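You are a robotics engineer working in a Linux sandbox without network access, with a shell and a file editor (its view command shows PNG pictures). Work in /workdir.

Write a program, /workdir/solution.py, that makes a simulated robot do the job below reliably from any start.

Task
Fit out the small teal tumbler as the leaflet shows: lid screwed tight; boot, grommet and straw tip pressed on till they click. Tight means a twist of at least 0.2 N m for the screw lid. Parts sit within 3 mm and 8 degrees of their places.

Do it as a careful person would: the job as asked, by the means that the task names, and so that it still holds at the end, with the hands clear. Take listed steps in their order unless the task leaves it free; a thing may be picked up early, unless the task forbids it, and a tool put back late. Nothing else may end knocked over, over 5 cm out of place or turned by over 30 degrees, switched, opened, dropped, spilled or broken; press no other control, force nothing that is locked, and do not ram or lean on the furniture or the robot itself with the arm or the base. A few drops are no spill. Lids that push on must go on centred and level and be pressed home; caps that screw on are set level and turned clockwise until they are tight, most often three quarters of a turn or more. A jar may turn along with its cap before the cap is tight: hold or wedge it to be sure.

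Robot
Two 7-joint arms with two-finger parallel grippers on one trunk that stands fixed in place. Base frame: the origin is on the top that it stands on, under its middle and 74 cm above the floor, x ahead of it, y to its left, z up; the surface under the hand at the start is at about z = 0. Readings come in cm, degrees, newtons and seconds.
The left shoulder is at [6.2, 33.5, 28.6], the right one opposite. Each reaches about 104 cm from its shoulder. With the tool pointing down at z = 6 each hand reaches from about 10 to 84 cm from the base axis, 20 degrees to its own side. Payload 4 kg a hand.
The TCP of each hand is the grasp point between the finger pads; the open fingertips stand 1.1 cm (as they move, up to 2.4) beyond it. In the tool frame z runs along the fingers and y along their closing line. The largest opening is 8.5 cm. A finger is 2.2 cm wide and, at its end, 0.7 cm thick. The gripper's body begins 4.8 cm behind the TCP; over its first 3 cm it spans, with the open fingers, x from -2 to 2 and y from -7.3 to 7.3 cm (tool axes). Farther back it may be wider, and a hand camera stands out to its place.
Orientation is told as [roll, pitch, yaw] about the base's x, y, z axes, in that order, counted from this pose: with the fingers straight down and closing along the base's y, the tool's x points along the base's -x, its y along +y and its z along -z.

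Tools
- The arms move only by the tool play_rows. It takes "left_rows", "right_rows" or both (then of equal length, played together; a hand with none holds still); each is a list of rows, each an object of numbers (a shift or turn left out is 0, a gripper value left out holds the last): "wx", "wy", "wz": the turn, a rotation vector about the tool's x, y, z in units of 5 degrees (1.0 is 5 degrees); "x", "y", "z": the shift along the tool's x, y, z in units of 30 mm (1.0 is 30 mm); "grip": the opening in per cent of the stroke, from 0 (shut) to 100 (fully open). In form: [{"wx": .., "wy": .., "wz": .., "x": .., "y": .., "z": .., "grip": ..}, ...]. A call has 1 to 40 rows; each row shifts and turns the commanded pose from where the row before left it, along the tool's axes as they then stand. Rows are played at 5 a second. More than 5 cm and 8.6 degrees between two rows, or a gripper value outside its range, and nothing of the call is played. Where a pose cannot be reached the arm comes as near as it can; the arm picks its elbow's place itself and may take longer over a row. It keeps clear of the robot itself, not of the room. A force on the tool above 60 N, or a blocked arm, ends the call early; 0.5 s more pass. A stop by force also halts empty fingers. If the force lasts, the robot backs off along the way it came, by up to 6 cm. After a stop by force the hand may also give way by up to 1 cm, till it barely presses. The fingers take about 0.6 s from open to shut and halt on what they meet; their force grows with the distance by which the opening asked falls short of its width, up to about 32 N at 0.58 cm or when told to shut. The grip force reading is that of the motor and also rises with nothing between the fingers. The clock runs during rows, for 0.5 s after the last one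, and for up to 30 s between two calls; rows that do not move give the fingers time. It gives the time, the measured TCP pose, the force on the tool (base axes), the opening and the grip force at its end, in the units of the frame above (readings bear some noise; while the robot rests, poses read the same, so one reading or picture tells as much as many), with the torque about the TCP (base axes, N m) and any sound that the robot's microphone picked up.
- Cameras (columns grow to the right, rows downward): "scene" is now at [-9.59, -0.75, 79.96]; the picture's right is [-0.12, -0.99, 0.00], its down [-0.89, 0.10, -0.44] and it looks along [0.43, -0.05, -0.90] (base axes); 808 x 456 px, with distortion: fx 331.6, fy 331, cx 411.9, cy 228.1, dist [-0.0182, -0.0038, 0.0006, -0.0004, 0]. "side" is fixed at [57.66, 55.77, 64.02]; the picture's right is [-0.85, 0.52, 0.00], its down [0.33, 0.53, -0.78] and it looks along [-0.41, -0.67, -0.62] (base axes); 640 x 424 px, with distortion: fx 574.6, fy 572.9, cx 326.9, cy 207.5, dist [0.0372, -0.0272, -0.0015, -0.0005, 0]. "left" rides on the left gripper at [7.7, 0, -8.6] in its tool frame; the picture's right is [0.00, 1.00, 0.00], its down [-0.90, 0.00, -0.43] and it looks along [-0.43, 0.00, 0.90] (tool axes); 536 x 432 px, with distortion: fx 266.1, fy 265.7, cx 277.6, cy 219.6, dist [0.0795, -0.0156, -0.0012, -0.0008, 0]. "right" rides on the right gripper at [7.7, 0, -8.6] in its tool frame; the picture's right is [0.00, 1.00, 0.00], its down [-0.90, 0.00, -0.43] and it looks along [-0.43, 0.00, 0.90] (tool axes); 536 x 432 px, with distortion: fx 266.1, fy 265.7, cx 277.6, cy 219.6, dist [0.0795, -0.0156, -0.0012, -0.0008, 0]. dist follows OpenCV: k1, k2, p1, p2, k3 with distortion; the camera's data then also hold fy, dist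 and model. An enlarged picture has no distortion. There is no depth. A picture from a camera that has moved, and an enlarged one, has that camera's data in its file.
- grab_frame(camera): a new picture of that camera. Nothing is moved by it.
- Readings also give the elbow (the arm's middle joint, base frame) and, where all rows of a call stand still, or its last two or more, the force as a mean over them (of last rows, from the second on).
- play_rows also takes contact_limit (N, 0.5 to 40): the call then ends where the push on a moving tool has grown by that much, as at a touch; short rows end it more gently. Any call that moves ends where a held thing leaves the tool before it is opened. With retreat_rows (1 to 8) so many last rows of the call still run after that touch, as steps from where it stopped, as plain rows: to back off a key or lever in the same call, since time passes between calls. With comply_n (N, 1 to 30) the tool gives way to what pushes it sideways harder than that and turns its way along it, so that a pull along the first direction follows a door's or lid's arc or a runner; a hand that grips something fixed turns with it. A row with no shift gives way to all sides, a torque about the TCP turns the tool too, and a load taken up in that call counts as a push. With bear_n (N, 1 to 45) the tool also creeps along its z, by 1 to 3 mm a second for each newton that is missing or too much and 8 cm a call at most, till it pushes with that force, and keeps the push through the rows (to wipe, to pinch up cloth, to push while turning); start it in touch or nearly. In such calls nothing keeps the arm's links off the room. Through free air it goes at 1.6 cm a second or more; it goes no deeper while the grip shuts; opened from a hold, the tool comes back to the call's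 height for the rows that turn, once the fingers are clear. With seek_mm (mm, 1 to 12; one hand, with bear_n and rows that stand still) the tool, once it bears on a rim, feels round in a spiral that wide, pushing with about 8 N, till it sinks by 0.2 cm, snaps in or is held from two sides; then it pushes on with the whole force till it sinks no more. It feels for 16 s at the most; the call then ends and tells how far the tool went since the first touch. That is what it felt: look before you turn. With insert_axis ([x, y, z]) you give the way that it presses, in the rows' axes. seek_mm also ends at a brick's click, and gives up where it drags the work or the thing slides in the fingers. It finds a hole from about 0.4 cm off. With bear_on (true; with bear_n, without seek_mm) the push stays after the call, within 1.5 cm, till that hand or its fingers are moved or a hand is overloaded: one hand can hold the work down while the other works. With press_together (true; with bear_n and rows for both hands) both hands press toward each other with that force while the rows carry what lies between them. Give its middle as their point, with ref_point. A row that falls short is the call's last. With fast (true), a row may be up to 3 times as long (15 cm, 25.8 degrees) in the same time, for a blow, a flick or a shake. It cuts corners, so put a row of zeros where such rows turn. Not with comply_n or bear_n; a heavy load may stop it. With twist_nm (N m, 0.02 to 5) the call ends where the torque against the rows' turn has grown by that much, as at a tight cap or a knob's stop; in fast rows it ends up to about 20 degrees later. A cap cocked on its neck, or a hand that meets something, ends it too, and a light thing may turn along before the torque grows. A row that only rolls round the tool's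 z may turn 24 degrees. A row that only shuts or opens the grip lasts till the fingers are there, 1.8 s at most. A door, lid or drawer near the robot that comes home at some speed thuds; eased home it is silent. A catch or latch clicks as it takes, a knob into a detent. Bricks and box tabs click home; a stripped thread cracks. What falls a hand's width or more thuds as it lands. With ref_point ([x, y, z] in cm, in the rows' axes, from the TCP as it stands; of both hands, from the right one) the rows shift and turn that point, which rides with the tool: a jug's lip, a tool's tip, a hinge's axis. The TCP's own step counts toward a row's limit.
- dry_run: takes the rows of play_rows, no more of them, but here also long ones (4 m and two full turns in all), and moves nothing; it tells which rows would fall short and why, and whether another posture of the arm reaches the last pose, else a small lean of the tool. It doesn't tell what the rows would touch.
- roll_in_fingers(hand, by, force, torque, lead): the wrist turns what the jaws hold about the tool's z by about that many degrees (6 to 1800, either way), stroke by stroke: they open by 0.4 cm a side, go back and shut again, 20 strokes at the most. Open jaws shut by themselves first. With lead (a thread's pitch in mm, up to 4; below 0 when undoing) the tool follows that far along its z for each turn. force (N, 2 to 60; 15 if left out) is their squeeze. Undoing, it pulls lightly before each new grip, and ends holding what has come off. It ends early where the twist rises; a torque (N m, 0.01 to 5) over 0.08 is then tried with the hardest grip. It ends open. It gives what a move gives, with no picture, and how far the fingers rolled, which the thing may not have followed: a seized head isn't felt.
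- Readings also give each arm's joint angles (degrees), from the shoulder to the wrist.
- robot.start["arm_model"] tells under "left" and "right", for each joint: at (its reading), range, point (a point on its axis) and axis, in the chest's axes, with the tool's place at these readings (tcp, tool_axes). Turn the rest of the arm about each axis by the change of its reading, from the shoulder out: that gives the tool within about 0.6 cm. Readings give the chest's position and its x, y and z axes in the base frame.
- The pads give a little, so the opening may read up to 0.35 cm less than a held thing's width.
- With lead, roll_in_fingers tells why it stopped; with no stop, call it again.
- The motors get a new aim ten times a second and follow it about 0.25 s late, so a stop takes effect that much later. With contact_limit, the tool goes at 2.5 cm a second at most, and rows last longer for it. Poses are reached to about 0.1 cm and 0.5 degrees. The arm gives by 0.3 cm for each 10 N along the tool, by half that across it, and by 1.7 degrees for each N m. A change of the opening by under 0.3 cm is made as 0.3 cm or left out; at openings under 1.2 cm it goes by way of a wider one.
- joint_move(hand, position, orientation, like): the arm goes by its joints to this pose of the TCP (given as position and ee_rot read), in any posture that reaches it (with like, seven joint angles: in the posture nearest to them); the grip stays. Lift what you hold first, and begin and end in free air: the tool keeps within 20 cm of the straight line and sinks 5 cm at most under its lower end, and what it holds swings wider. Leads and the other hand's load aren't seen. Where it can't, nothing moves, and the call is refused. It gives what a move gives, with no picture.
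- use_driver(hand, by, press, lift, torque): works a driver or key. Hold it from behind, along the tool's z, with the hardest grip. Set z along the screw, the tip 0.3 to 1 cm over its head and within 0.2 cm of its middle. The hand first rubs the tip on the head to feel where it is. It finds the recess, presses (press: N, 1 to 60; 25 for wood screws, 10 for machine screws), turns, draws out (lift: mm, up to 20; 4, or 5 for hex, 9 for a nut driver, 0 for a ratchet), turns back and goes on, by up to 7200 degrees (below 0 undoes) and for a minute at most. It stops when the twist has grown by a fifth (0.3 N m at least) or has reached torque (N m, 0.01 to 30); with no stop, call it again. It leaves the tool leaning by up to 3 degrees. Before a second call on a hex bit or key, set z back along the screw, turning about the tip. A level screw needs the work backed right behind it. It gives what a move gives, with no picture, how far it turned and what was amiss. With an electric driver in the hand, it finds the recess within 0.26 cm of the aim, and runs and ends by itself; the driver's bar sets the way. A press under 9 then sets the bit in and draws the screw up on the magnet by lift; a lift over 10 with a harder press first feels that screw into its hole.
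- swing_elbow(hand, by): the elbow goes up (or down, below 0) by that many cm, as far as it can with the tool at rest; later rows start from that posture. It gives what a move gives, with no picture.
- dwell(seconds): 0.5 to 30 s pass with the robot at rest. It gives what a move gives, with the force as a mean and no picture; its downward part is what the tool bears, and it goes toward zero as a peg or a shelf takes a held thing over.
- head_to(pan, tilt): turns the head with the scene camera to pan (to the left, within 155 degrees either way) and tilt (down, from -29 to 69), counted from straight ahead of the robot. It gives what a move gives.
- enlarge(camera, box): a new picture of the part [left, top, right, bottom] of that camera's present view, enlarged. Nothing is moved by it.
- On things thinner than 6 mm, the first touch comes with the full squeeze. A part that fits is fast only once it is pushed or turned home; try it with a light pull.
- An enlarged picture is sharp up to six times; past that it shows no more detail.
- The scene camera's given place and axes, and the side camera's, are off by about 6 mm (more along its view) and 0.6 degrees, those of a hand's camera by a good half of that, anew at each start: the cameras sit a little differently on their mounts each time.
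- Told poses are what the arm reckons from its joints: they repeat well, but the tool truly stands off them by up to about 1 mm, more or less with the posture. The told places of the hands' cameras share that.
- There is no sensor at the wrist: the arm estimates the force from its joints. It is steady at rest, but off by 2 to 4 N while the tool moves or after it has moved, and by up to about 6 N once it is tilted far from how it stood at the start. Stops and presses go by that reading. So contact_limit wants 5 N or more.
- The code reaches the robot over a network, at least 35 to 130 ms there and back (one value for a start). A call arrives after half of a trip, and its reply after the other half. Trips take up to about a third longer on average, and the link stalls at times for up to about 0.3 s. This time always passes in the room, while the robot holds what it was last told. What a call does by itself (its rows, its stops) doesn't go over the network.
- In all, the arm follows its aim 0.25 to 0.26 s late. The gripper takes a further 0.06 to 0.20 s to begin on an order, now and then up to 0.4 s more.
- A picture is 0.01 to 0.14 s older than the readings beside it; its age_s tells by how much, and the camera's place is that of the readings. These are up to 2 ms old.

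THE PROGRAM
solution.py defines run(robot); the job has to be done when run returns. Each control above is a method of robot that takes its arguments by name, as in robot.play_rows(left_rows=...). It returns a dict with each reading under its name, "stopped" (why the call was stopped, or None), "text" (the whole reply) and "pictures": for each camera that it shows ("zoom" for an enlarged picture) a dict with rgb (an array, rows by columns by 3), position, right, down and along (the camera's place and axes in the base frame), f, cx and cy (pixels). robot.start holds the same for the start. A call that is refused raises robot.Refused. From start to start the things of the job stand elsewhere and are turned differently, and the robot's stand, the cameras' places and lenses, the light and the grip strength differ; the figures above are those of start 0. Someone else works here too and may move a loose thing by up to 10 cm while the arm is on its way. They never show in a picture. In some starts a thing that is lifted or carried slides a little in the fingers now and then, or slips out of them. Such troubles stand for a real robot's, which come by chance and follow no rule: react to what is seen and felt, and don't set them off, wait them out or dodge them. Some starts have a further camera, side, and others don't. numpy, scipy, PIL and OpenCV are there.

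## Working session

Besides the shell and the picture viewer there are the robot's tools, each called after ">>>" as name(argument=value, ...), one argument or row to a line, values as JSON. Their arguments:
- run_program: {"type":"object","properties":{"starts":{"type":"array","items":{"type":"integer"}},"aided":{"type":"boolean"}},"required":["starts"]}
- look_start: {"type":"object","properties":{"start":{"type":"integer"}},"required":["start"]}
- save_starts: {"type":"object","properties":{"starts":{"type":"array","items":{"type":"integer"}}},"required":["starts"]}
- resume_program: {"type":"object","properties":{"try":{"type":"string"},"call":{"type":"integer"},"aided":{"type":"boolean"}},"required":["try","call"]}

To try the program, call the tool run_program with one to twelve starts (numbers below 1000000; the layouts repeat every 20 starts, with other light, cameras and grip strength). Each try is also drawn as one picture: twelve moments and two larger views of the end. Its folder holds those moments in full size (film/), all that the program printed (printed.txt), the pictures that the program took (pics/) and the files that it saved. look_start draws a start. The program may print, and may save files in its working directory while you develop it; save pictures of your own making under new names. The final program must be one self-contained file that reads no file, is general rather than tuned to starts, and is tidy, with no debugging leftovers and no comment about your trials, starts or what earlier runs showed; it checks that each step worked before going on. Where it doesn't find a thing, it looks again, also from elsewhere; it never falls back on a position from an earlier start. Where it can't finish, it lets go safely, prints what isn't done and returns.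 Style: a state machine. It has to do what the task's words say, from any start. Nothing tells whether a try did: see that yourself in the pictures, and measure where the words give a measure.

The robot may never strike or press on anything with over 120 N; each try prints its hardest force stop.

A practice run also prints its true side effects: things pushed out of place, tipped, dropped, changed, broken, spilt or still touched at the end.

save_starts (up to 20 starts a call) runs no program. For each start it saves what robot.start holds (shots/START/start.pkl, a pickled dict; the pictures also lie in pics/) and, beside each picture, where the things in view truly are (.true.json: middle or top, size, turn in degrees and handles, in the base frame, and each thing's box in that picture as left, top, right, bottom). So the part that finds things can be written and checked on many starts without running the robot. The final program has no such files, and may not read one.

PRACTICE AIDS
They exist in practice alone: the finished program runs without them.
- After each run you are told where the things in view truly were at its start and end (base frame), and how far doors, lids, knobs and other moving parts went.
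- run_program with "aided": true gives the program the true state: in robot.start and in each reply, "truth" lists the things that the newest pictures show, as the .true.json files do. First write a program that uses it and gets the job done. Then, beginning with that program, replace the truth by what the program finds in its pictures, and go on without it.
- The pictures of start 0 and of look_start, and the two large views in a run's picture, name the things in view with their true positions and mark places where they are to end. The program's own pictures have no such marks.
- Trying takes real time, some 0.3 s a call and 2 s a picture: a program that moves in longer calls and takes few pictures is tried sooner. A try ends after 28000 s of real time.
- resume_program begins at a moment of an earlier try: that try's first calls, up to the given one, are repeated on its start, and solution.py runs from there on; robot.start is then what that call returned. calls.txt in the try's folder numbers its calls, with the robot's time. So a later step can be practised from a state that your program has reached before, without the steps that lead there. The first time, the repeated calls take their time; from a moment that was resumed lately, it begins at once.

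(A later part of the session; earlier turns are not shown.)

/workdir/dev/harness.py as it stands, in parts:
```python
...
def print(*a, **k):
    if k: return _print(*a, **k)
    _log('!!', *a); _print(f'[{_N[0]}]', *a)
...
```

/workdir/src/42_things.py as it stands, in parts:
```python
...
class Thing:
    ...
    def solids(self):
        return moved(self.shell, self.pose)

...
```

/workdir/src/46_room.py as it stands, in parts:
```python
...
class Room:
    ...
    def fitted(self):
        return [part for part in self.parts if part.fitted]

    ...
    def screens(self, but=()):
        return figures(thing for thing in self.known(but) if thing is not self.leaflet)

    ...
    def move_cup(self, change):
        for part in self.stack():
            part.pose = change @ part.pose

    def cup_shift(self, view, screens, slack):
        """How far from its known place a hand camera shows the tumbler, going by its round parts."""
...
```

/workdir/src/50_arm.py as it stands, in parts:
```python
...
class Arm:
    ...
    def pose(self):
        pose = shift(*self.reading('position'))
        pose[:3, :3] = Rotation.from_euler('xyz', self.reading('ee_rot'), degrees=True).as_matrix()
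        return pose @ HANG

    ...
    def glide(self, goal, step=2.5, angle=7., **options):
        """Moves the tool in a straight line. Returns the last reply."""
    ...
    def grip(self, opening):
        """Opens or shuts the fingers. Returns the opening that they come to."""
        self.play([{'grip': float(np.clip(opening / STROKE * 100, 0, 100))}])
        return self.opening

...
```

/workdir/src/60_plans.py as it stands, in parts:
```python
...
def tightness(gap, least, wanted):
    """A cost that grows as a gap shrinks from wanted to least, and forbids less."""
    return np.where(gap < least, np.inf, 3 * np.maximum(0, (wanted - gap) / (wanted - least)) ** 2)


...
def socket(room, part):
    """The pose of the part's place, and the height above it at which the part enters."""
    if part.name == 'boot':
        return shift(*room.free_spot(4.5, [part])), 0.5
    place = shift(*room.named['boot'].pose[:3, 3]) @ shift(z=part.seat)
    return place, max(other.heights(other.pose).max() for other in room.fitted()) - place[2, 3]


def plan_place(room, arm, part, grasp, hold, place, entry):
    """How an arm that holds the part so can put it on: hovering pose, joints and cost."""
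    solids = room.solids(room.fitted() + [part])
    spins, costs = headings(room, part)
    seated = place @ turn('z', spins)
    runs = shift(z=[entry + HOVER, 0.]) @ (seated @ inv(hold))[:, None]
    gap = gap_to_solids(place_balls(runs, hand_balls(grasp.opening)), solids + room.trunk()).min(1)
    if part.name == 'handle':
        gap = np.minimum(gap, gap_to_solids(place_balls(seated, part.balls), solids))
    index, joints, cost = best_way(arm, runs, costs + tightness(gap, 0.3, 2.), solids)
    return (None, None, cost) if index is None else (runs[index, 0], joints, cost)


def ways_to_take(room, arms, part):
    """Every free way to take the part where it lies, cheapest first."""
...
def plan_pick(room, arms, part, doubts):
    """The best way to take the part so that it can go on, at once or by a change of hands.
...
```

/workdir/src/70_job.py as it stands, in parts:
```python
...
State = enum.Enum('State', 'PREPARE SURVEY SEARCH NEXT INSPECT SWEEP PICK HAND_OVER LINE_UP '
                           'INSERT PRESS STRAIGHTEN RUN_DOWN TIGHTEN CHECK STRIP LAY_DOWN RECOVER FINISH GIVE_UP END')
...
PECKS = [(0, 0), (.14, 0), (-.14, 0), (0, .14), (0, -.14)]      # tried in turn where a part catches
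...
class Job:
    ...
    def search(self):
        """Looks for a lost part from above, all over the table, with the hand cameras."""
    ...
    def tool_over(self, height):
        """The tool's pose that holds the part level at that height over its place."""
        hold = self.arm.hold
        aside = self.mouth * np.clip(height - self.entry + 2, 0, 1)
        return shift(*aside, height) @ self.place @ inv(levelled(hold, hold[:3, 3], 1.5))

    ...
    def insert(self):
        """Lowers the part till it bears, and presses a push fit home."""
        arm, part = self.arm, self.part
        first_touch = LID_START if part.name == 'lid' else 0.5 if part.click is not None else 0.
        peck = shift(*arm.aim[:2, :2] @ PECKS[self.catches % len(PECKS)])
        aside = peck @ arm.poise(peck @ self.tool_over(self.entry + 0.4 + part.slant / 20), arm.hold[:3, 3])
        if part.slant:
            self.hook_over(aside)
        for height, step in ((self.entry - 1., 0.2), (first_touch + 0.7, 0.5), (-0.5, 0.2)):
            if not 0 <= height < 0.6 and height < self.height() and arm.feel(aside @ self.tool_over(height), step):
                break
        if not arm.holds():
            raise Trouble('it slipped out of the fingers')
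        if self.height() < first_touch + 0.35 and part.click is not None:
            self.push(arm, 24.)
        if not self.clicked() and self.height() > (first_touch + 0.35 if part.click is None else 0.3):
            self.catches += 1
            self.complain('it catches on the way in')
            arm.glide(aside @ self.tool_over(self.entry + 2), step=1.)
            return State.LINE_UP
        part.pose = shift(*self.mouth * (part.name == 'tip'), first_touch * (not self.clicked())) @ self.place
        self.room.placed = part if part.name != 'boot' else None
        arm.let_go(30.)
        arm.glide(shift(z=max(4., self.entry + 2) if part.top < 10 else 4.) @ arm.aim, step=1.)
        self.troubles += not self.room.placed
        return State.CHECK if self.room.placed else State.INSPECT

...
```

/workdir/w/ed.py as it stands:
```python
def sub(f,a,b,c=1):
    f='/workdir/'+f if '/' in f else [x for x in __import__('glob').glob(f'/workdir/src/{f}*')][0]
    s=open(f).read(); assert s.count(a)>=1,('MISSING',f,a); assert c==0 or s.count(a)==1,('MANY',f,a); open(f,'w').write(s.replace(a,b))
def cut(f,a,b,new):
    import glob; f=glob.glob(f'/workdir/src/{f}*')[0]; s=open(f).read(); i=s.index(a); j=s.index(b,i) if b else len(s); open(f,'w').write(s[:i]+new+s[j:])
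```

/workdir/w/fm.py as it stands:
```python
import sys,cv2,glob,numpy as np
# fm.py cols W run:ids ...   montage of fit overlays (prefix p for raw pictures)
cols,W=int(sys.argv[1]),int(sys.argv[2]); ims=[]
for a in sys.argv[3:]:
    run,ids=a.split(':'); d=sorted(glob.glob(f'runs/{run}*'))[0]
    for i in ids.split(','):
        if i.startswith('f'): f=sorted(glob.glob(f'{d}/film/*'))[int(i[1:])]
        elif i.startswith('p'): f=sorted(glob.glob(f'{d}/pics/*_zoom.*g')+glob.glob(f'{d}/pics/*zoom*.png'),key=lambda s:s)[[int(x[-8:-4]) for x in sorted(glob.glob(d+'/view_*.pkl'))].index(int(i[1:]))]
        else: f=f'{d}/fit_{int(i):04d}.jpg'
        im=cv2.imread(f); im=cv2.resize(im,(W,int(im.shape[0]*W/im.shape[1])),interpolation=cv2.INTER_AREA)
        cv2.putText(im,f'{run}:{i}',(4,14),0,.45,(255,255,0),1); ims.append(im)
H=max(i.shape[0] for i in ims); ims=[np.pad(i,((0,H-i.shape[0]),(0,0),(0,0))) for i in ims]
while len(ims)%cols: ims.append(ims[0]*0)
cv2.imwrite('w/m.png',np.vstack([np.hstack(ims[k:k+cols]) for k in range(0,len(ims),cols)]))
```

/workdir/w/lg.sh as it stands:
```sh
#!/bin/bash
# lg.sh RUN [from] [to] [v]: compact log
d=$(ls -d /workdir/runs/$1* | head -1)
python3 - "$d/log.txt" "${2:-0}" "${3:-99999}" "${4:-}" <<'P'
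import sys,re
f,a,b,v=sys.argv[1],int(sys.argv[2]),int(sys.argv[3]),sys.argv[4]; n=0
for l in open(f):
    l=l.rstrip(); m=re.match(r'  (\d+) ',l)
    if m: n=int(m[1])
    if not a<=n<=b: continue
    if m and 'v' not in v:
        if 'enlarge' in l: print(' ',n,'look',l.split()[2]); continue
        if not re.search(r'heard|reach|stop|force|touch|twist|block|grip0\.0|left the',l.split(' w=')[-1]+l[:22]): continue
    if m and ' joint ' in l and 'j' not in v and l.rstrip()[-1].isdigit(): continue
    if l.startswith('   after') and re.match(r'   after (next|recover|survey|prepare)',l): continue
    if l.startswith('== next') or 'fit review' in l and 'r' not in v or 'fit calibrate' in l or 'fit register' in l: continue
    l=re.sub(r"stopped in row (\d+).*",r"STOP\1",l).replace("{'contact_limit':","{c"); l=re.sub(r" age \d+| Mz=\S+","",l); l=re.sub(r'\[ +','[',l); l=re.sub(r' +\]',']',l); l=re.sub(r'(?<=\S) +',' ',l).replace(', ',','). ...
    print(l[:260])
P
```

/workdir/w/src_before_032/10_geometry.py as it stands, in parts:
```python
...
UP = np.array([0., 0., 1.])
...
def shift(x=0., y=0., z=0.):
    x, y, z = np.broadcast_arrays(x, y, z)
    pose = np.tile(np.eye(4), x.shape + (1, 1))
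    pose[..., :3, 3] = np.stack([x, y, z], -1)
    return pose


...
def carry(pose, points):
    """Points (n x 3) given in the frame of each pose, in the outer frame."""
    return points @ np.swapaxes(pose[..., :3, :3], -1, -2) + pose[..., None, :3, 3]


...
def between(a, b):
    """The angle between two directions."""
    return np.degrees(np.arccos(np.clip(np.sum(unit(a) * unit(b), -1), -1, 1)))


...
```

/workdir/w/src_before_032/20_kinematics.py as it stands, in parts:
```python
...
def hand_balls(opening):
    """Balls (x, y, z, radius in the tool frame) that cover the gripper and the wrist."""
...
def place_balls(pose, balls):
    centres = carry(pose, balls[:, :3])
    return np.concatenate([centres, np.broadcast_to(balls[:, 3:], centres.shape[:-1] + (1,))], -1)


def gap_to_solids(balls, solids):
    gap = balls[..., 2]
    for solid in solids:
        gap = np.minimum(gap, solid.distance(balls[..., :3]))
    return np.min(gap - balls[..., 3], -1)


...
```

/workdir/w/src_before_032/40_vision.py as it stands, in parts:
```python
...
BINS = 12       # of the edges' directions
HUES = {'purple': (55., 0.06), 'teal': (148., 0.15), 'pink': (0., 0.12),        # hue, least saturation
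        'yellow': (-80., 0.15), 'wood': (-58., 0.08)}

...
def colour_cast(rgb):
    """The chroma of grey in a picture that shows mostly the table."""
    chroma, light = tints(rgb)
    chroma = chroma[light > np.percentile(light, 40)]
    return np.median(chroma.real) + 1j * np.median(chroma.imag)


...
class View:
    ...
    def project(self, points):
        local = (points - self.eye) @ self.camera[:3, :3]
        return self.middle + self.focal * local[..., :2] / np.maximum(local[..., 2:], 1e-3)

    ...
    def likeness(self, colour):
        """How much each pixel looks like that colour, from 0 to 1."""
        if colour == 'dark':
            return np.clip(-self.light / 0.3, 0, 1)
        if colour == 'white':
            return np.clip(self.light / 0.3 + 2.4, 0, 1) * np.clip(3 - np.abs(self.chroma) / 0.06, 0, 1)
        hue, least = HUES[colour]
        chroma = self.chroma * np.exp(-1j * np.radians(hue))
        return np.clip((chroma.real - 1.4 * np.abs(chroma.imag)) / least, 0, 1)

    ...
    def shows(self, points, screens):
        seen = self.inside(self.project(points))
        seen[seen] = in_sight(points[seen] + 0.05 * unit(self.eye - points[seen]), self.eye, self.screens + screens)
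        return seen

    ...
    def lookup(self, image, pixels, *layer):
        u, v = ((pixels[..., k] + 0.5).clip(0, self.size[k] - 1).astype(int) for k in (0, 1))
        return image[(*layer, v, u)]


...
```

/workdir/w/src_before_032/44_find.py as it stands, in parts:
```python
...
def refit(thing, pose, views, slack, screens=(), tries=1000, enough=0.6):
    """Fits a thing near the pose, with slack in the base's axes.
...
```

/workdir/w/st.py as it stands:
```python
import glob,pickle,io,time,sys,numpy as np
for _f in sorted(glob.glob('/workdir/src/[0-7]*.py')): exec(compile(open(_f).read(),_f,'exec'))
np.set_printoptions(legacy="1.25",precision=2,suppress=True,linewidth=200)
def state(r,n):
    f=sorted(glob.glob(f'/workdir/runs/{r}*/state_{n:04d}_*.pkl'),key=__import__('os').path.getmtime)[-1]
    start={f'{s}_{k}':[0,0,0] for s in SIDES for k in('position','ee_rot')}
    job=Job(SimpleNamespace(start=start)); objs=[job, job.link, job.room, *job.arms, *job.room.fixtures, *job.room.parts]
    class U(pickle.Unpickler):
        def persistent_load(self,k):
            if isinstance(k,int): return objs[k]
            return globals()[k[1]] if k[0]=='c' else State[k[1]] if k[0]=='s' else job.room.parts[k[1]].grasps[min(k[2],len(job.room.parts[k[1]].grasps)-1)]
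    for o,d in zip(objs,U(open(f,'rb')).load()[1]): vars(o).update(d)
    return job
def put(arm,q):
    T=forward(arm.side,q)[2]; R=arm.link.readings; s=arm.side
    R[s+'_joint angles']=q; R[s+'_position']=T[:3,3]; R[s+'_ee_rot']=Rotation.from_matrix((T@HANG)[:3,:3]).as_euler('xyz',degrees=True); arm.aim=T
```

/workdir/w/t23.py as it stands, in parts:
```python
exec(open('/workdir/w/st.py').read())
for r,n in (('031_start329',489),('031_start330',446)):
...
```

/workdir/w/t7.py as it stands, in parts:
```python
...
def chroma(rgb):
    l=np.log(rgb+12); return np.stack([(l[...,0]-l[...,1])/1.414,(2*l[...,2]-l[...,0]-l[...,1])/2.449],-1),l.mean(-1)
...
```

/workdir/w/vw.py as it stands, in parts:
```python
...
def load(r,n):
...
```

```bash
cd /workdir; python3 - <<'E'
import sys; sys.path.insert(0,'w')
from ed import *
sub('60','''        gap = np.minimum(gap, gap_to_solids(place_balls(seated, part.balls), solids))
''','''        gap = np.minimum(gap, gap_to_solids(place_balls(seated, part.balls), solids))
    if part.click is not None:          # the pads must not land before it is in
        cup = [solid for other in room.fitted() for solid in other.solids()]
        costs = costs + tightness(gap_to_solids(place_balls(runs[:, 1], hand_balls(grasp.width)), cup), -0.13, 0.1)
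''')
sub('70','''            arm.glide(aside @ self.tool_over(self.entry + 2), step=1.)
            return State.LINE_UP
''','''            arm.glide(aside @ self.tool_over(self.entry + 2), step=1.)
            return State.LINE_UP if self.catches % len(PECKS) else State.LAY_DOWN
''')
E
cat > w/t25.py <<'E'
exec(open('/workdir/w/st.py').read())
for r,n in (('039_start428',251),('039_start428',276)):
    j=state(r,n); t=time.time(); w=plan_pick(j.room,j.arms,j.part,j.doubts)
    print(w.arm.side,j.part.grasps.index(w.grasp),w.fits,w.cost,'tilt',between(w.grip[:3,2],-UP),w.grip[:3,3],time.time()-t, between(j.part.pose[:3,2],UP))
    place,entry=socket(j.room,j.part); print(plan_place(j.room,w.arm,j.part,w.grasp,inv(w.grip),place,entry)[2])
    print([(j.part.grasps.index(x.grasp),round(between(x.grip[:3,2],-UP)),bool(x.fits),round(x.cost,1)) for x in ways_to_take(j.room,j.arms,j.part)[:30:2]])
E
python3 w/t25.py; w/lg.sh 039_start415 200 302 | grep -vE 'settled|look_for 0... [^l]|board' | cut -c1-170 | head -70
```

```text
left 3 False 17.2746881690937 tilt 59.99999999999999 [ 1.52 -0.    2.56] 0.6075315475463867 50.83568867193748
2.193068496628177
[(3, 60, False, 17.3), (3, 60, False, 19.3)]
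left 1 True 8.834896020528447 tilt 29.999999999999993 [ 1.16 -0.    3.11] 0.5838947296142578 51.17311534004775
1.0646015495261825
[(1, 30, True, 8.6), (1, 30, True, 8.8), (1, 30, True, 8.9), (1, 30, True, 9.2), (1, 15, True, 9.8), (1, 15, True, 10.3), (1, 15, True, 11.3), (1, 15, True, 11.5), (1, 0, True, 12.2), (0, 15, True, 12.5), (1, 30, True, 12.5), (0, 0, True, 12.6), (1, 30, True, 12.7), (1, 30, True, 12.8), (1, 30, True, 13.0)]
   after pick cpu 0.6: lid at [36.35 -11.89 6.7] err [0.05 0.01 -0.] tilt 0.0/0
== line_up lid [200]
  204 look right
     fit see_hold score 0.78 shown 0.99 step [-0.01 -0.05 0.] [0.08 0.28 -0.02]
     fit see_hold score 0.79 shown 0.99 step [-0.02 -0.05 0.01] [0.08 0.21 -0.09]
     fit cup_shift score 0.76 shown 0.32 step [-0.01 -0. 0.] [0. 0. 0.]
     held lid at [33.14 2.2 18.78] err [0.04 -0. -0.02] tilt 0.4/0 | top seal at [33.21 2.21 12.93] err [0.11 0.01 0.03] tilt 0.0/0
  206 look right
     fit see_hold score 0.78 shown 1.00 step [0.02 0.03 0.01] [-0.02 0.26 0.01]
     fit see_hold score 0.77 shown 1.00 step [0. 0.03 0.05] [-0.03 -0.07 0.04]
     fit cup_shift score 0.75 shown 0.32 step [0.01 -0. -0.] [-0. 0. -0.]
     held lid at [33.26 2.2 18.77] err [0.06 0. -0.03] tilt 0.7/0 | top seal at [33.22 2.2 12.93] err [0.12 0. 0.03] tilt 0.0/0
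   after line_up cpu 0.6: lid at [33.26 2.2 18.77] err [0.06 0. -0.03] tilt 0.7/0
== insert lid [206]
  211 r n10 t=337.5 p=[33.17,2.1,14.88] r=[0.0,0.1,-120.1] F=[0.1,-0.4,2.3] w=5.97 T[33.1,2.1,13.3]/0 T[33.1,2.1,6.8]/0 {c 6.0} STOP7
  212 r n6 t=338.8 p=[33.18,2.12,14.88] r=[0.0,0.1,-120.1] F=[0.0,-0.4,2.0] w=5.97 T[33.1,2.1,13.3]/0 T[33.1,2.1,6.8]/0 {c 6.0} STOP3
   after insert cpu 0.0: lid at [33.22 2.2 13.3] err [0.12 0.1 -0.] tilt 0.0/0
== check lid [214]
  217 look right
     fit cup_shift score 0.90 shown 0.40 step [-0.03 -0.03 -0.] [-0. 0. -0.]
     fit <genexpr>:lid score 0.76 shown 1.00 step [0.01 -0.02 -0.02] [0.31 -0. -0.03]
     fit <genexpr>:lid score 0.76 shown 1.00 step [0.01 -0.02 -0.02] [0.48 0.07 -0.]
     look_on_cup lid: none
!! lid: it is not seen in its place
   after check cpu 2.2: lid at [33.19 2.17 13.3] err [0.09 0.07 -0.] tilt 0.0/0
== check lid [217]
  220 look right
     fit cup_shift score 0.89 shown 0.41 step [0.01 -0. -0.] [-0. 0. 0.]
     fit <genexpr>:lid score 0.75 shown 1.00 step [0.01 -0.02 -0.01] [0.28 -0.02 -0.03]
     fit <genexpr>:lid score 0.75 shown 1.00 step [0.01 -0.02 -0.01] [0.43 0.02 -0.]
     look_on_cup lid: none
!! lid: it is not seen in its place
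   after check cpu 2.2: lid: none
== survey lid [220]
  226 look scene
  227 look scene
  228 look scene
     look_for 0.27 lid at [35.47 -0.67 1.06] err [2.37 -2.77 -12.24] tilt 0.1/0
     look_for 0.25 lid at [40.64 2.69 2.32] err [7.54 0.59 -10.98] tilt 29.1/0
== search lid [228]
  234 look left
     look_for 0.34 lid at [33.51 -0.09 2.5] err [0.41 -2.19 -10.8] tilt 154.6/0
  237 look left
     look_for 0.20 lid at [40.08 -15.56 3.01] err [6.98 -17.66 -10.29] tilt 86.5/0
  246 look right
     look_for 0.10 lid at [31.65 -2.6 3.13] err [-1.45 -4.7 -10.17] tilt 90.0/0
  250 look right
     look_for 0.20 lid at [25.24 -20.87 4.64] err [-7.86 -22.97 -8.66] tilt 86.2/0
  257 look right
     look_for 0.28 lid at [35.97 -27.21 2.88] err [2.87 -29.31 -10.42] tilt 90.1/0
  262 look right
     look_for 0.13 lid at [31.06 1.89 3.05] err [-2.04 -0.21 -10.25] tilt 105.4/0
  266 look right
     look_for 0.20 lid at [20.8 -17.47 4.86] err [-12.3 -19.57 -8.44] tilt 78.5/0
  270 look right
     look_for 0.22 lid at [33.61 4.36 2.5] err [0.51 2.26 -10.8] tilt 147.7/0
  273 look right
     look_for 0.16 lid at [20.36 18.47 4.67] err [-12.74 16.37 -8.63] tilt 90.9/0
  280 look left
     look_for 0.37 lid at [49.23 40.19 3.1] err [16.13 38.09 -10.2] tilt 68.1/0
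  283 look left
     look_for 0.34 lid at [4.17 38.3 3.39] err [-28.93 36.2 -9.91] tilt 90.0/0
   after search cpu 19.4: lid at [33.1 2.01 12.85] err [0. -0.09 -0.45] tilt 0.0/0
!! lid: the lid is nowhere to be seen
== recover lid [283]
== survey lid [285]
  290 look scene
  291 look scene
  292 look scene
== check lid [292]
```

```bash
cd /workdir; cat src/44_find.py; python3 w/fm.py 3 520 039_start415:217,220,204,297,300,379 | tail -1; w/lg.sh 039_start415 366 385 | grep -E 'look|==' | cut -c1-150 | head -20
```

```text
# --------------------------------------------------------------------------- finding

def slide(view, thing, poses, allowed):
    """Slides the thing's outline, in each of the poses, over the view.

    allowed(points, pose) tells where its middle may be. Yields scores with the best poses."""
    likeness = view.likeness(thing.colour)
    size = thing.radius * view.scale(view.at_height(view.size / 2, BOARD_TOP))
    blur = np.clip(0.06 * size, 1.5, 7.)
    stride, border = int(blur + 0.5), int(1.6 * size) + 1
    layers = np.concatenate([np.maximum(0, 1 - view.edge_distance / (3 * blur)), likeness[None]], dtype=np.float32)
    layers = np.pad(layers, ((0, 0), (border, border), (border, border)))
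    strides = np.array([1, layers.shape[2]])
    likely = (cv2.blur(likeness, (border, border)) > 0.02) & (view.edge_distance.min(0) < 0.8 * size)
    pixels = stride * np.argwhere(likely[::stride, ::stride])[:, ::-1]
    cells = (pixels // (0.15 * view.focal)) @ [1, 1000]
    sample = thing.skin[::len(thing.skin) // 60 + 1]

    def gather(anchors, offsets, layer):
        offsets = np.clip(np.round(offsets), -border, border).astype(int) + border
        return layers.ravel()[(anchors @ strides)[:, None] + offsets @ strides + layer * layers[0].size]

    for pose in poses:
        centre = thing.middle(pose)
        spots = view.at_height(pixels, centre[2])
        free = allowed(spots, pose)
        for cell in np.unique(cells[free]):
            here = np.flatnonzero(free & (cells == cell))
            middle = spots[here].mean(0)
            placed = shift(*middle - centre) @ pose
            bodies, origin = moved(thing.bodies, placed), view.project(middle)
            _, outline, across, weight = view.outline(bodies, thing.radius / 5)
            some = slice(None, None, len(outline) // 50 + 1)
            edges = gather(pixels[here], outline[some] - origin, sector(across[some]))
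            skin = carry(placed, sample)
            tint = gather(pixels[here], view.project(skin[in_sight(skin, view.eye, bodies)]) - origin, BINS)
            score = edges @ weight[some] / weight[some].sum() * (0.4 + 0.6 * tint.sum(1) / max(tint.shape[1], 1))
            yield score.max(), shift(*spots[here[np.argmax(score)]] - centre) @ pose


def colouring(view, thing, pose, screens):
    """The share of the thing's visible surface that has its colour."""
    skin = carry(pose, thing.skin)
    skin = skin[view.shows(skin, moved(thing.bodies, pose) + screens)]
    return view.lookup(view.likeness(thing.colour), view.project(skin)).sum() / max(len(skin), 1)


def refit(thing, pose, views, slack, screens=(), tries=1000, enough=0.6):
    """Fits a thing near the pose, with slack in the base's axes.

    The fit's merit tells how well it matches; it is lower unless enough of the thing shows."""
    axes = shift(*thing.middle(pose))
    fit = Fit(thing.bodies, pose, views, axes, slack, screens).search(tries).polish()
    tint = np.mean([colouring(view, thing, fit.pose, fit.screens) for view in views])
    fit.merit = fit.score * (0.5 + 0.5 * tint) * min(1., fit.shown / enough)
    return fit


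def find(thing, views, poses, allowed, slacks, screens=(), count=4):
    """The best few fits of a thing in the views, best first."""
    guesses = [(score, pose, view) for view in views for score, pose in slide(view, thing, poses, allowed)]
    kept = []
    for _, pose, view in sorted(guesses, key=lambda guess: -guess[0]):
        if len(kept) < count and not any(alike(thing, pose, other) for other, _ in kept):
            kept.append((pose, view))
    fits = [refit(thing, pose, [view], slack, screens) for pose, view in kept for slack in slacks]
    return sorted(fits, key=lambda fit: -fit.merit * fit.support ** 0.5)


def aim_bow(handle, pose, view, screens):
    """The handle's pose, turned about its ring to where the view shows its bow; None if it shows none."""
    bow, screens = handle.bodies[1:], screens + moved(handle.bodies[:1], pose)
    skin, purple = np.concatenate([body.skin(0.3) for body in bow]), view.likeness('purple')

    def tint(turned):
        points = carry(turned, skin)
        points = points[view.shows(points, screens + moved(bow, turned))]
        return view.lookup(purple, view.project(points)).sum() / (len(points) + 15)

    poses = sorted(pose @ turn('z', np.arange(0., 360., 6.)), key=tint)[-14:]
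    fits = [Fit(bow, turned, [view], pose, (.03, .03, .03, .5, .5, 3.), screens).search(200).polish()
            for turned in poses]
    best = max(fits, key=lambda fit: fit.score * tint(fit.pose) * min(fit.shown, 0.5))
    return best.pose if best.score * tint(best.pose) > 0.2 and best.shown > 0.2 else None


def alike(thing, a, b):
    apart = thing.middle(a) - thing.middle(b)
    close = norm(apart) < max(1.5, thing.radius / 2) and abs(apart[2]) < 1.2
    turned = thing.period and abs(wrap(azimuth((inv(a) @ b)[:3, 0]), thing.period)) > 35
    return close and between(a[:3, 2], b[:3, 2]) < 22 and not turned


== survey lid [367]
  373 look scene
  374 look scene
  375 look scene
     look_for 0.62 grommet at [22.55 -5.86 0.73] err [-0.35 -0.16 -0.07] tilt 0.0/180
     look_for 0.89 straw at [33.6 -23.67 9.01] err [-0.2 -0.17 -0.09] tilt 0.1/0
     look_for 0.69 daisy at [22.98 -18.38 3.15] err [-0.22 -0.18 -0.05] tilt 2.4/0
     look_for 0.80 tip at [22.4 -23.73 3.88] err [-0.4 -0.03 -0.02] tilt 11.2/0
== check lid [375]
  381 look right
     look_on_cup lid at [33.17 1.95 13.3] err [0.07 -0.15 -0.] tilt 0.4/0
== run_down lid [381][ WARN:0@0.027] global loadsave.cpp:275 findDecoder imread_('runs/039_start415/fit_0379.jpg'): can't open/read file: check file path/integrity
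Traceback (most recent call last):
  File "/workdir/w/fm.py", line 10, in <module>
    im=cv2.imread(f); im=cv2.resize(im,(W,int(im.shape[0]*W/im.shape[1])),interpolation=cv2.INTER_AREA)
                                              ^^^^^^^^
AttributeError: 'NoneType' object has no attribute 'shape'
```

```bash
cd /workdir; python3 w/fm.py 3 520 039_start415:217,220,204,297,300,381 | tail -1; cat w/vw.py
```

```text
import glob,pickle,sys,os,json,cv2,numpy as np
for _f in sorted(glob.glob('/workdir/src/[0-6]*.py')): exec(compile(open(_f).read(),_f,'exec'))
np.set_printoptions(precision=2,suppress=True,linewidth=200)
NAME=dict(boot='silicone boot',tumbler='small teal tumbler',handle='ring handle',seal='seal ring',lid='screw lid',grommet='straw grommet',straw='drinking straw',daisy='daisy topper',tip='straw tip')
def rundir(r): return sorted(glob.glob(f'/workdir/runs/{r}*'))[0]
def load(r,n):
    d=rundir(r); ids=sorted(int(x[-8:-4]) for x in glob.glob(d+'/view_*.pkl'))
    pics=sorted(glob.glob(d+'/pics/*_zoom.png'),key=lambda s:int(os.path.basename(s).split('_')[0]))
    D=pickle.load(open(f'{d}/view_{n:04d}.pkl','rb')); rgb=cv2.imread(pics[ids.index(n)-len(ids)])[...,::-1]
    scr=[b for p,o,h in D['tools'].values() for b in moved(finger_blocks(o),p)] if D['camera'][2,3]<70 else []
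    v=View(dict(rgb=rgb,f=D['f'],cx=D['middle'][0],cy=D['middle'][1]),D['camera'],D['cast'],scr); v.im=rgb[...,::-1].copy(); v.k=0
    room=Room()
    for i,t in enumerate(room.fixtures+room.parts): t.pose=D['poses'][t.name+str(i)*(t.name=='board')]
    for p in room.parts: p.fitted=p.name in D.get('fitted',())
    return v,room,D
def draw(v,bodies,screens=()):
    P,px,_,w=v.outline(bodies,5/v.scale(bodies[0].pose[:3,3])); s=v.shows(P,list(screens))
    for q in px[s]: cv2.circle(v.im,(int(round(q[0])),int(round(q[1]))),1,((0,0,255),(0,255,0),(255,80,0),(0,220,255))[v.k%4],-1)
    v.k+=1
def show(vs,cols=3,W=480):
    ims=[getattr(v,'im',v) for v in vs]; ims=[cv2.resize(i,(W,int(i.shape[0]*W/i.shape[1])),interpolation=cv2.INTER_AREA) for i in ims]
    H=max(i.shape[0] for i in ims); ims=[np.pad(i,((0,H-i.shape[0]),(0,0),(0,0))) for i in ims]
    while len(ims)%cols: ims.append(ims[0]*0)
    cv2.imwrite('/workdir/w/m.png',np.vstack([np.hstack(ims[k:k+cols]) for k in range(0,len(ims),cols)]))
def err(part,pose,D):
    t=D['truth'].get(NAME[part.name])
    return f"{part.name} err {part.middle(pose)-t['centre']} tilt {between(pose[:3,2],UP):.0f}/{t['tilt']}" if t else f'{part.name} {part.middle(pose)}'
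```

View /workdir/w/m.png

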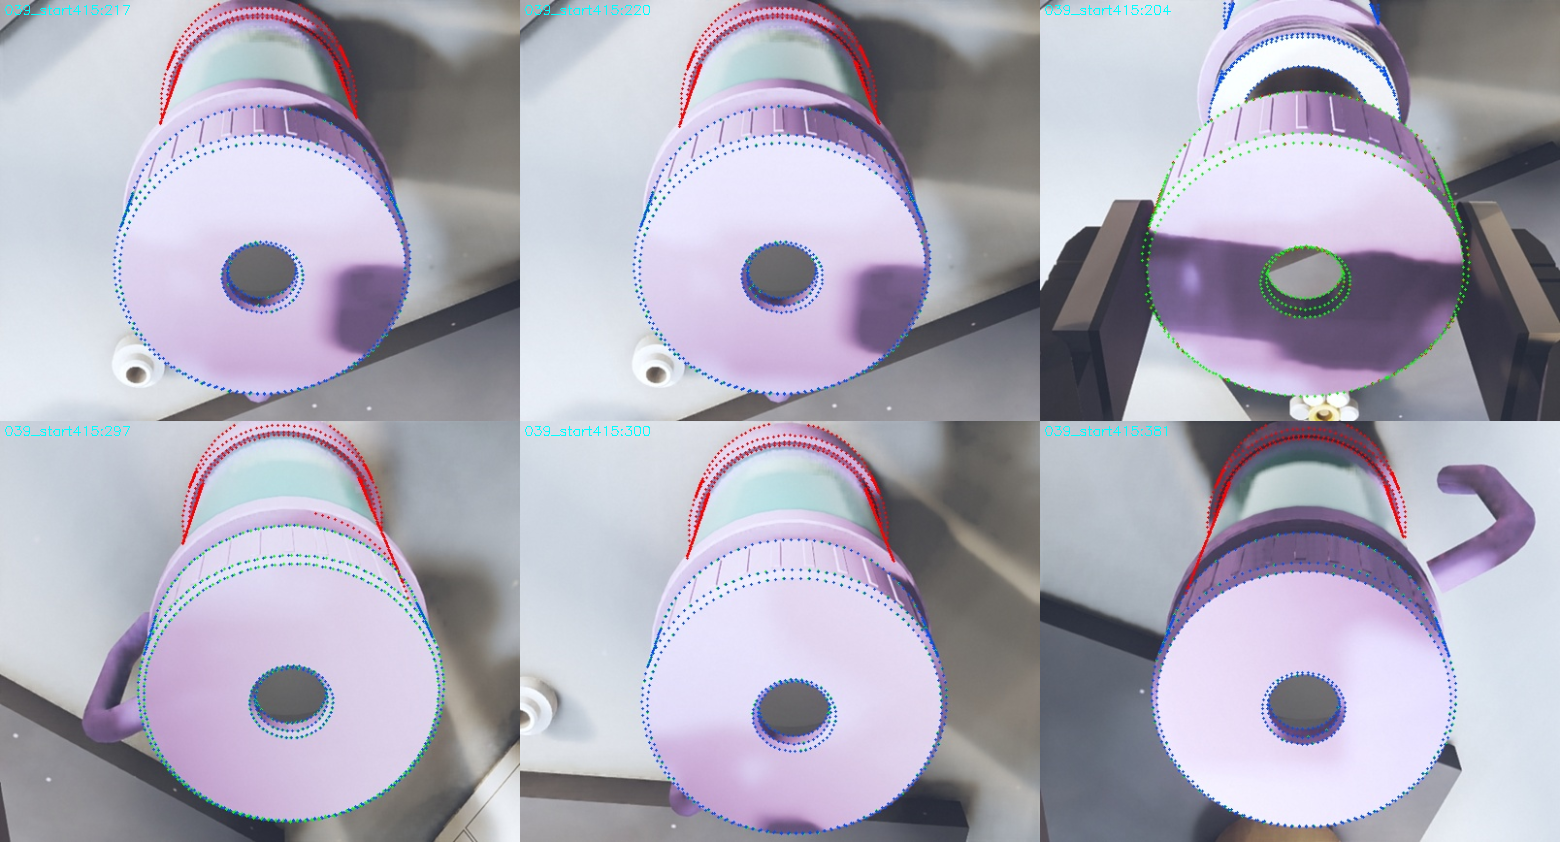

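```bash
cd /workdir; cat > w/t26.py <<'E'
exec(open('/workdir/w/vw.py').read())
for r,n in (('039_start415',217),('039_start415',297),('039_start415',300),('039_start415',381),('039_start415',204)):
    v,room,D=load(r,n); lid=room.named['lid']
    H,W=v.light.shape
    for name,(x,y) in dict(lid=(.5,.45),lid2=(.5,.85),table=(.05,.3),table2=(.9,.2)).items():
        s=np.s_[int(y*H)-5:int(y*H)+5,int(x*W)-5:int(x*W)+5]; c=v.chroma[s].mean()
        print(n,name,v.rgb[s].mean((0,1)).round(),f'{abs(c):.3f} {np.degrees(np.angle(c)):.0f} like {v.likeness("purple")[s].mean():.2f}',end=' | ')
    print('cast',np.round(D['cast'],3), np.round(colour_cast(v.rgb),3))
E
python3 w/t26.py; python3 - <<'E'
import glob,re,collections,numpy as np
R=collections.defaultdict(list)
for f in sorted(glob.glob('/workdir/runs/0[23]*/log.txt')):
    sc=[];T=None
    for l in open(f):
        if l.startswith('=='): sc=[]
        m=re.search(r'fit <genexpr>:(\w+) score (\S+) shown (\S+)',l)
        if m and m[1]!='board': sc.append(float(m[2]))
        m=re.search(r'w=\S+ T\[(.*?)\]/(\d+) T\[(.*?)\]',l)
        if m: T=np.array(eval(m[1])),np.array(eval(m[3]))
        m=re.search(r'look_on_cup (\w+)',l)
        if m and sc and T is not None: R[m[1],bool(np.hypot(*(T[0]-T[1])[:2])<(2 if m[1]=='handle' else .5) and T[0][2]>5)].append(max(sc))
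for k,v in sorted(R.items()): print(k,len(v),np.sort(v)[:6] if k[1] else np.sort(v)[::-1][:8])
E
```

```text
217 lid [232. 229. 251.] 0.041 12 like 0.00 | 217 lid2 [206. 179. 218.] 0.129 18 like 0.00 | 217 table [213. 220. 228.] 0.018 -67 like 0.00 | 217 table2 [104. 101.  97.] 0.108 -64 like 0.00 | cast (-0.028+0.057j) (-0.009+0.056j)
297 lid [218. 206. 232.] 0.068 12 like 0.00 | 297 lid2 [206. 183. 218.] 0.112 16 like 0.00 | 297 table [209. 215. 223.] 0.022 -63 like 0.00 | 297 table2 [168. 175. 184.] 0.006 -65 like 0.00 | cast (-0.028+0.057j) (0.026+0.063j)
300 lid [228. 217. 242.] 0.060 8 like 0.00 | 300 lid2 [212. 189. 225.] 0.111 17 like 0.00 | 300 table [204. 212. 223.] 0.004 -75 like 0.00 | 300 table2 [93. 91. 89.] 0.090 -63 like 0.00 | cast (-0.028+0.057j) (0.012+0.061j)
381 lid [225. 204. 237.] 0.096 14 like 0.00 | 381 lid2 [239. 232. 255.] 0.048 4 like 0.00 | 381 table [174. 182. 190.] 0.007 -81 like 0.00 | 381 table2 [122.  97. 137.] 0.206 33 like 1.00 | cast (-0.028+0.057j) (-0.017+0.054j)
204 lid [236. 231. 255.] 0.042 14 like 0.00 | 204 lid2 [114.  91. 130.] 0.206 35 like 1.00 | 204 table [212. 220. 230.] 0.008 -77 like 0.00 | 204 table2 [145. 141. 136.] 0.104 -66 like 0.00 | cast (-0.028+0.057j) (0.009+0.052j)
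('daisy', False) 6 [0.21 0.2  0.18 0.16 0.14 0.11]
('daisy', True) 48 [0.57 0.65 0.67 0.67 0.68 0.68]
('grommet', False) 5 [0.24 0.23 0.21 0.2  0.1 ]
('grommet', True) 19 [0.3  0.33 0.7  0.74 0.79 0.8 ]
('handle', True) 54 [0.32 0.41 0.41 0.42 0.45 0.45]
('lid', True) 90 [0.67 0.69 0.72 0.72 0.73 0.73]
('seal', False) 3 [0.49 0.47 0.16]
('seal', True) 48 [0.74 0.79 0.83 0.84 0.84 0.84]
('straw', False) 2 [0.33 0.27]
('straw', True) 59 [0.59 0.64 0.65 0.66 0.67 0.68]
('tip', False) 5 [0.94 0.89 0.87 0.3  0.26]
('tip', True) 9 [0.86 0.92 0.92 0.92 0.93 0.94]
('tumbler', False) 10 [0.76 0.75 0.75 0.73 0.73 0.72 0.72 0.71]
```

```bash
cd /workdir; cat > w/t27.py <<'E'
exec(open('/workdir/w/vw.py').read())
import re,collections
R=collections.defaultdict(list)
for d in sorted(glob.glob('runs/037*')+glob.glob('runs/039*')+glob.glob('runs/026*')+glob.glob('runs/031*')):
    st=None; seen=set()
    for l in open(d+'/log.txt'):
        if l.startswith('=='): st=tuple(l.split()[1:3])
        m=re.match(r'  (\d+) enlarge [lr]',l)
        if m and st not in seen and (st[0]=='pick' and st[1] in('lid','handle','tumbler','straw','tip') or st==('check','lid')):
            seen.add(st)
            try: v,room,D=load(d.split('/')[1],int(m[1]))
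            except Exception as e: continue
            p=room.named[st[1]]; sk=carry(p.pose,p.skin); sk=sk[v.shows(sk,room.screens())]
            R[st].append((d[-3:],v.lookup(v.chroma,v.project(sk)),v.chroma[::9,::9].ravel()))
pickle.dump(dict(R),open('w/hues.pkl','wb'))
E
python3 w/t27.py; cat > w/t28.py <<'E'
import pickle,numpy as np
np.set_printoptions(precision=2,suppress=True,linewidth=200)
R=pickle.load(open('w/hues.pkl','rb'))
def like(c,h,least,k): c=c*np.exp(-1j*np.radians(h)); return np.clip((c.real-k*np.abs(c.imag))/least,0,1)
for st,v in R.items():
    med=np.array([np.median(c.real)+1j*np.median(c.imag) for _,c,_ in v if len(c)])
    print(st,len(v),'hue',np.percentile(np.degrees(np.angle(med)),[0,10,50,90,100]),'sat',np.percentile(abs(med),[0,10,50,90]))
for h,least,k in((55,.06,1.4),(45,.06,1.4),(42,.06,1.),(40,.05,1.),(38,.05,.8),(45,.05,.8)):
    print((h,least,k),*[f'{st[0][0]}{st[1]} {np.percentile([like(c,h,least,k).mean() for _,c,_ in R[st] if len(c)],[0,10,50])}' for st in R if st[1] in('lid','handle')],'bg',np.percentile([like(b,h,least,k).mean() for _,_,b in R['pick','tumbler']],[50,90,100])*100)
E
python3 w/t28.py
```

```text
('pick', 'tumbler') 38 hue [105.17 146.39 148.65 152.43 156.48] sat [0.11 0.26 0.31 0.37]
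('pick', 'handle') 38 hue [34.66 46.25 53.32 59.15 70.  ] sat [0.11 0.14 0.17 0.2 ]
('pick', 'lid') 37 hue [ 21.06  47.99  56.45  62.44 107.65] sat [0.07 0.15 0.19 0.22]
('check', 'lid') 37 hue [18.88 48.1  55.87 59.63 65.15] sat [0.07 0.12 0.16 0.22]
('pick', 'straw') 36 hue [-7.62 -4.6  -0.97  3.84  8.26] sat [0.17 0.25 0.33 0.39]
('pick', 'tip') 34 hue [-85.57 -84.53 -79.77 -74.92 -70.06] sat [0.12 0.49 0.63 0.7 ]
(55, 0.06, 1.4) phandle [0.51 0.69 0.77] plid [0.14 0.82 0.97] clid [0.24 0.87 0.93] bg [0.68 3.12 5.03]
(45, 0.06, 1.4) phandle [0.52 0.66 0.75] plid [0.14 0.8  0.95] clid [0.46 0.8  0.92] bg [0.44 2.34 3.22]
(42, 0.06, 1.0) phandle [0.57 0.71 0.79] plid [0.14 0.84 0.96] clid [0.66 0.85 0.93] bg [0.59 2.73 4.31]
(40, 0.05, 1.0) phandle [0.57 0.72 0.8 ] plid [0.14 0.84 0.97] clid [0.71 0.86 0.94] bg [0.65 2.84 4.79]
(38, 0.05, 0.8) phandle [0.61 0.74 0.82] plid [0.14 0.87 0.98] clid [0.72 0.88 0.94] bg [0.79 3.24 5.76]
(45, 0.05, 0.8) phandle [0.66 0.75 0.84] plid [0.14 0.9  0.99] clid [0.71 0.89 0.95] bg [1.31 4.19 7.81]
```

```bash
cd /workdir; python3 - <<'E'
import sys; sys.path.insert(0,'w')
from ed import *
sub('40','''HUES = {'purple': (55., 0.06), 'teal': (148., 0.15), 'pink': (0., 0.12),        # hue, least saturation
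        'yellow': (-80., 0.15), 'wood': (-58., 0.08)}''','''HUES = {'purple': (43., 45., 0.06), 'teal': (148., 36., 0.15), 'pink': (0., 36., 0.12),     # hue, its play, and ...
        'yellow': (-80., 36., 0.15), 'wood': (-58., 36., 0.08)}                             # ... the least saturation''')
sub('40','''        hue, least = HUES[colour]''','''        hue, play, least = HUES[colour]''')
sub('40','''chroma.real - 1.4 * np.abs(chroma.imag))''','''chroma.real - np.abs(chroma.imag) / np.tan(np.radians(play)))''')
E
cat > w/t29.py <<'E'
exec(open('/workdir/w/vw.py').read())
import re,collections
for d in sorted(glob.glob('runs/037*')+glob.glob('runs/039*')):
    st=None; seen=set(); out=[]
    for l in open(d+'/log.txt'):
        if l.startswith('=='): st=tuple(l.split()[1:3])
        m=re.match(r'  (\d+) enlarge [lr]',l)
        if m and st not in seen and st in(('check','seal'),('check','handle'),('check','lid')):
            seen.add(st); v,room,D=load(d.split('/')[1],int(m[1]))
            room.named[st[1]].fitted=st[1]!='lid'
            for p in room.parts:
                if not p.fitted and p.name!='lid': p.pose=None
            room.move_cup(room.cup_shift(v,[],.4))
            part=room.named['seal' if st[1]=='handle' else 'lid']; part.pose=shift(*room.named['boot'].pose[:3,3])@shift(z=part.seat+.3*(part.name=='lid'))
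            if part.name=='seal': room.named['lid'].pose=None
            f=[refit(part,part.pose,[v],s,room.screens([part]),2000,.25) for s in((.03,.03,.3,.5,.5,10.),(.4,.4,.4,8.,8.,10.))]
            out.append(f'{part.name}{"+" if st[1]=="lid" else "-"} '+' '.join(f'{x.score:.2f}/{x.merit:.2f}' for x in f))
    print(d[-3:],*out,sep=' | ')
E
python3 w/t29.py
```

```text
400 | seal- 0.56/0.31 0.42/0.24 | lid- 0.13/0.09 0.30/0.21 | lid+ 0.76/0.74 0.76/0.74
401 | seal- 0.50/0.29 0.52/0.31 | lid- 0.14/0.11 0.59/0.46 | lid+ 0.76/0.76 0.82/0.82
402 | seal- 0.54/0.33 0.60/0.37 | lid- 0.30/0.25 0.51/0.36 | lid+ 0.84/0.82 0.84/0.82Traceback (most recent call last):
  File "/workdir/w/t29.py", line 13, in <module>
    room.move_cup(room.cup_shift(v,[],.4))
                  ~~~~~~~~~~~~~~^^^^^^^^^
  File "/workdir/src/46_room.py", line 161, in cup_shift
    raise Trouble('the tumbler is not where it was')
Trouble: the tumbler is not where it was
```

```bash
cd /workdir; sed -i 's/^            room.move_cup(room.cup_shift(v,\[\],.4))/            try: room.move_cup(room.cup_shift(v,[],.4))\n            except Trouble: pass/' w/t29.py; python3 w/t29.py | tail -21
```

```text
403 | seal- 0.50/0.30 0.52/0.35 | lid- 0.26/0.23 0.56/0.41 | lid+ 0.73/0.72 0.73/0.72
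404 | seal- 0.50/0.33 0.48/0.32 | lid- 0.23/0.16 0.43/0.30 | lid+ 0.81/0.77 0.80/0.77
405 | seal- 0.51/0.28 0.54/0.30 | lid- 0.31/0.28 0.63/0.56 | lid+ 0.86/0.86 0.86/0.85
406 | seal- 0.45/0.26 0.55/0.33 | lid- 0.31/0.27 0.59/0.44 | lid+ 0.85/0.82 0.85/0.83
407 | seal- 0.52/0.34 0.53/0.38 | lid- 0.31/0.28 0.43/0.38 | lid+ 0.74/0.74 0.76/0.75
408 | seal- 0.46/0.29 0.48/0.30 | lid- 0.16/0.13 0.47/0.35 | lid+ 0.68/0.61 0.69/0.61
409 | seal- 0.45/0.26 0.50/0.31 | lid- 0.18/0.14 0.41/0.36 | lid+ 0.80/0.79 0.77/0.76
410 | seal- 0.45/0.28 0.52/0.34 | lid- 0.15/0.12 0.61/0.49 | lid+ 0.80/0.79 0.80/0.79
411 | seal- 0.51/0.32 0.51/0.36 | lid- 0.16/0.12 0.51/0.38 | lid+ 0.81/0.79 0.82/0.79
412 | seal- 0.55/0.34 0.55/0.35 | lid- 0.18/0.14 0.54/0.38 | lid+ 0.82/0.79 0.81/0.78
413 | seal- 0.51/0.30 0.48/0.31 | lid- 0.17/0.13 0.32/0.28 | lid+ 0.87/0.85 0.86/0.84
414 | seal- 0.58/0.35 0.60/0.37 | lid- 0.15/0.11 0.44/0.36 | lid+ 0.78/0.76 0.78/0.77
415 | seal- 0.47/0.31 0.51/0.31 | lid- 0.16/0.10 0.55/0.35 | lid+ 0.77/0.63 0.77/0.63
416 | seal- 0.55/0.33 0.58/0.37 | lid- 0.26/0.23 0.53/0.47 | lid+ 0.77/0.75 0.77/0.76
417 | seal- 0.51/0.32 0.53/0.34 | lid- 0.24/0.18 0.49/0.40 | lid+ 0.85/0.84 0.85/0.84
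418 | seal- 0.51/0.32 0.58/0.37 | lid- 0.18/0.14 0.54/0.39 | lid+ 0.83/0.81 0.83/0.80
419 | seal- 0.43/0.26 0.57/0.34 | lid- 0.21/0.16 0.64/0.48 | lid+ 0.72/0.72 0.82/0.81
422 | seal- 0.61/0.38 0.60/0.37 | lid- 0.09/0.06 0.62/0.40 | lid+ 0.84/0.73 0.83/0.73
423 | seal- 0.44/0.27 0.56/0.33 | lid- 0.14/0.11 0.63/0.47 | lid+ 0.23/0.22 0.72/0.71
425 | seal- 0.50/0.31 0.50/0.33 | lid- 0.26/0.23 0.53/0.45 | lid+ 0.86/0.85 0.89/0.89
428 | seal- 0.48/0.31 0.55/0.31 | lid- 0.10/0.08 0.55/0.50 | lid+ 0.81/0.78 0.82/0.79
```

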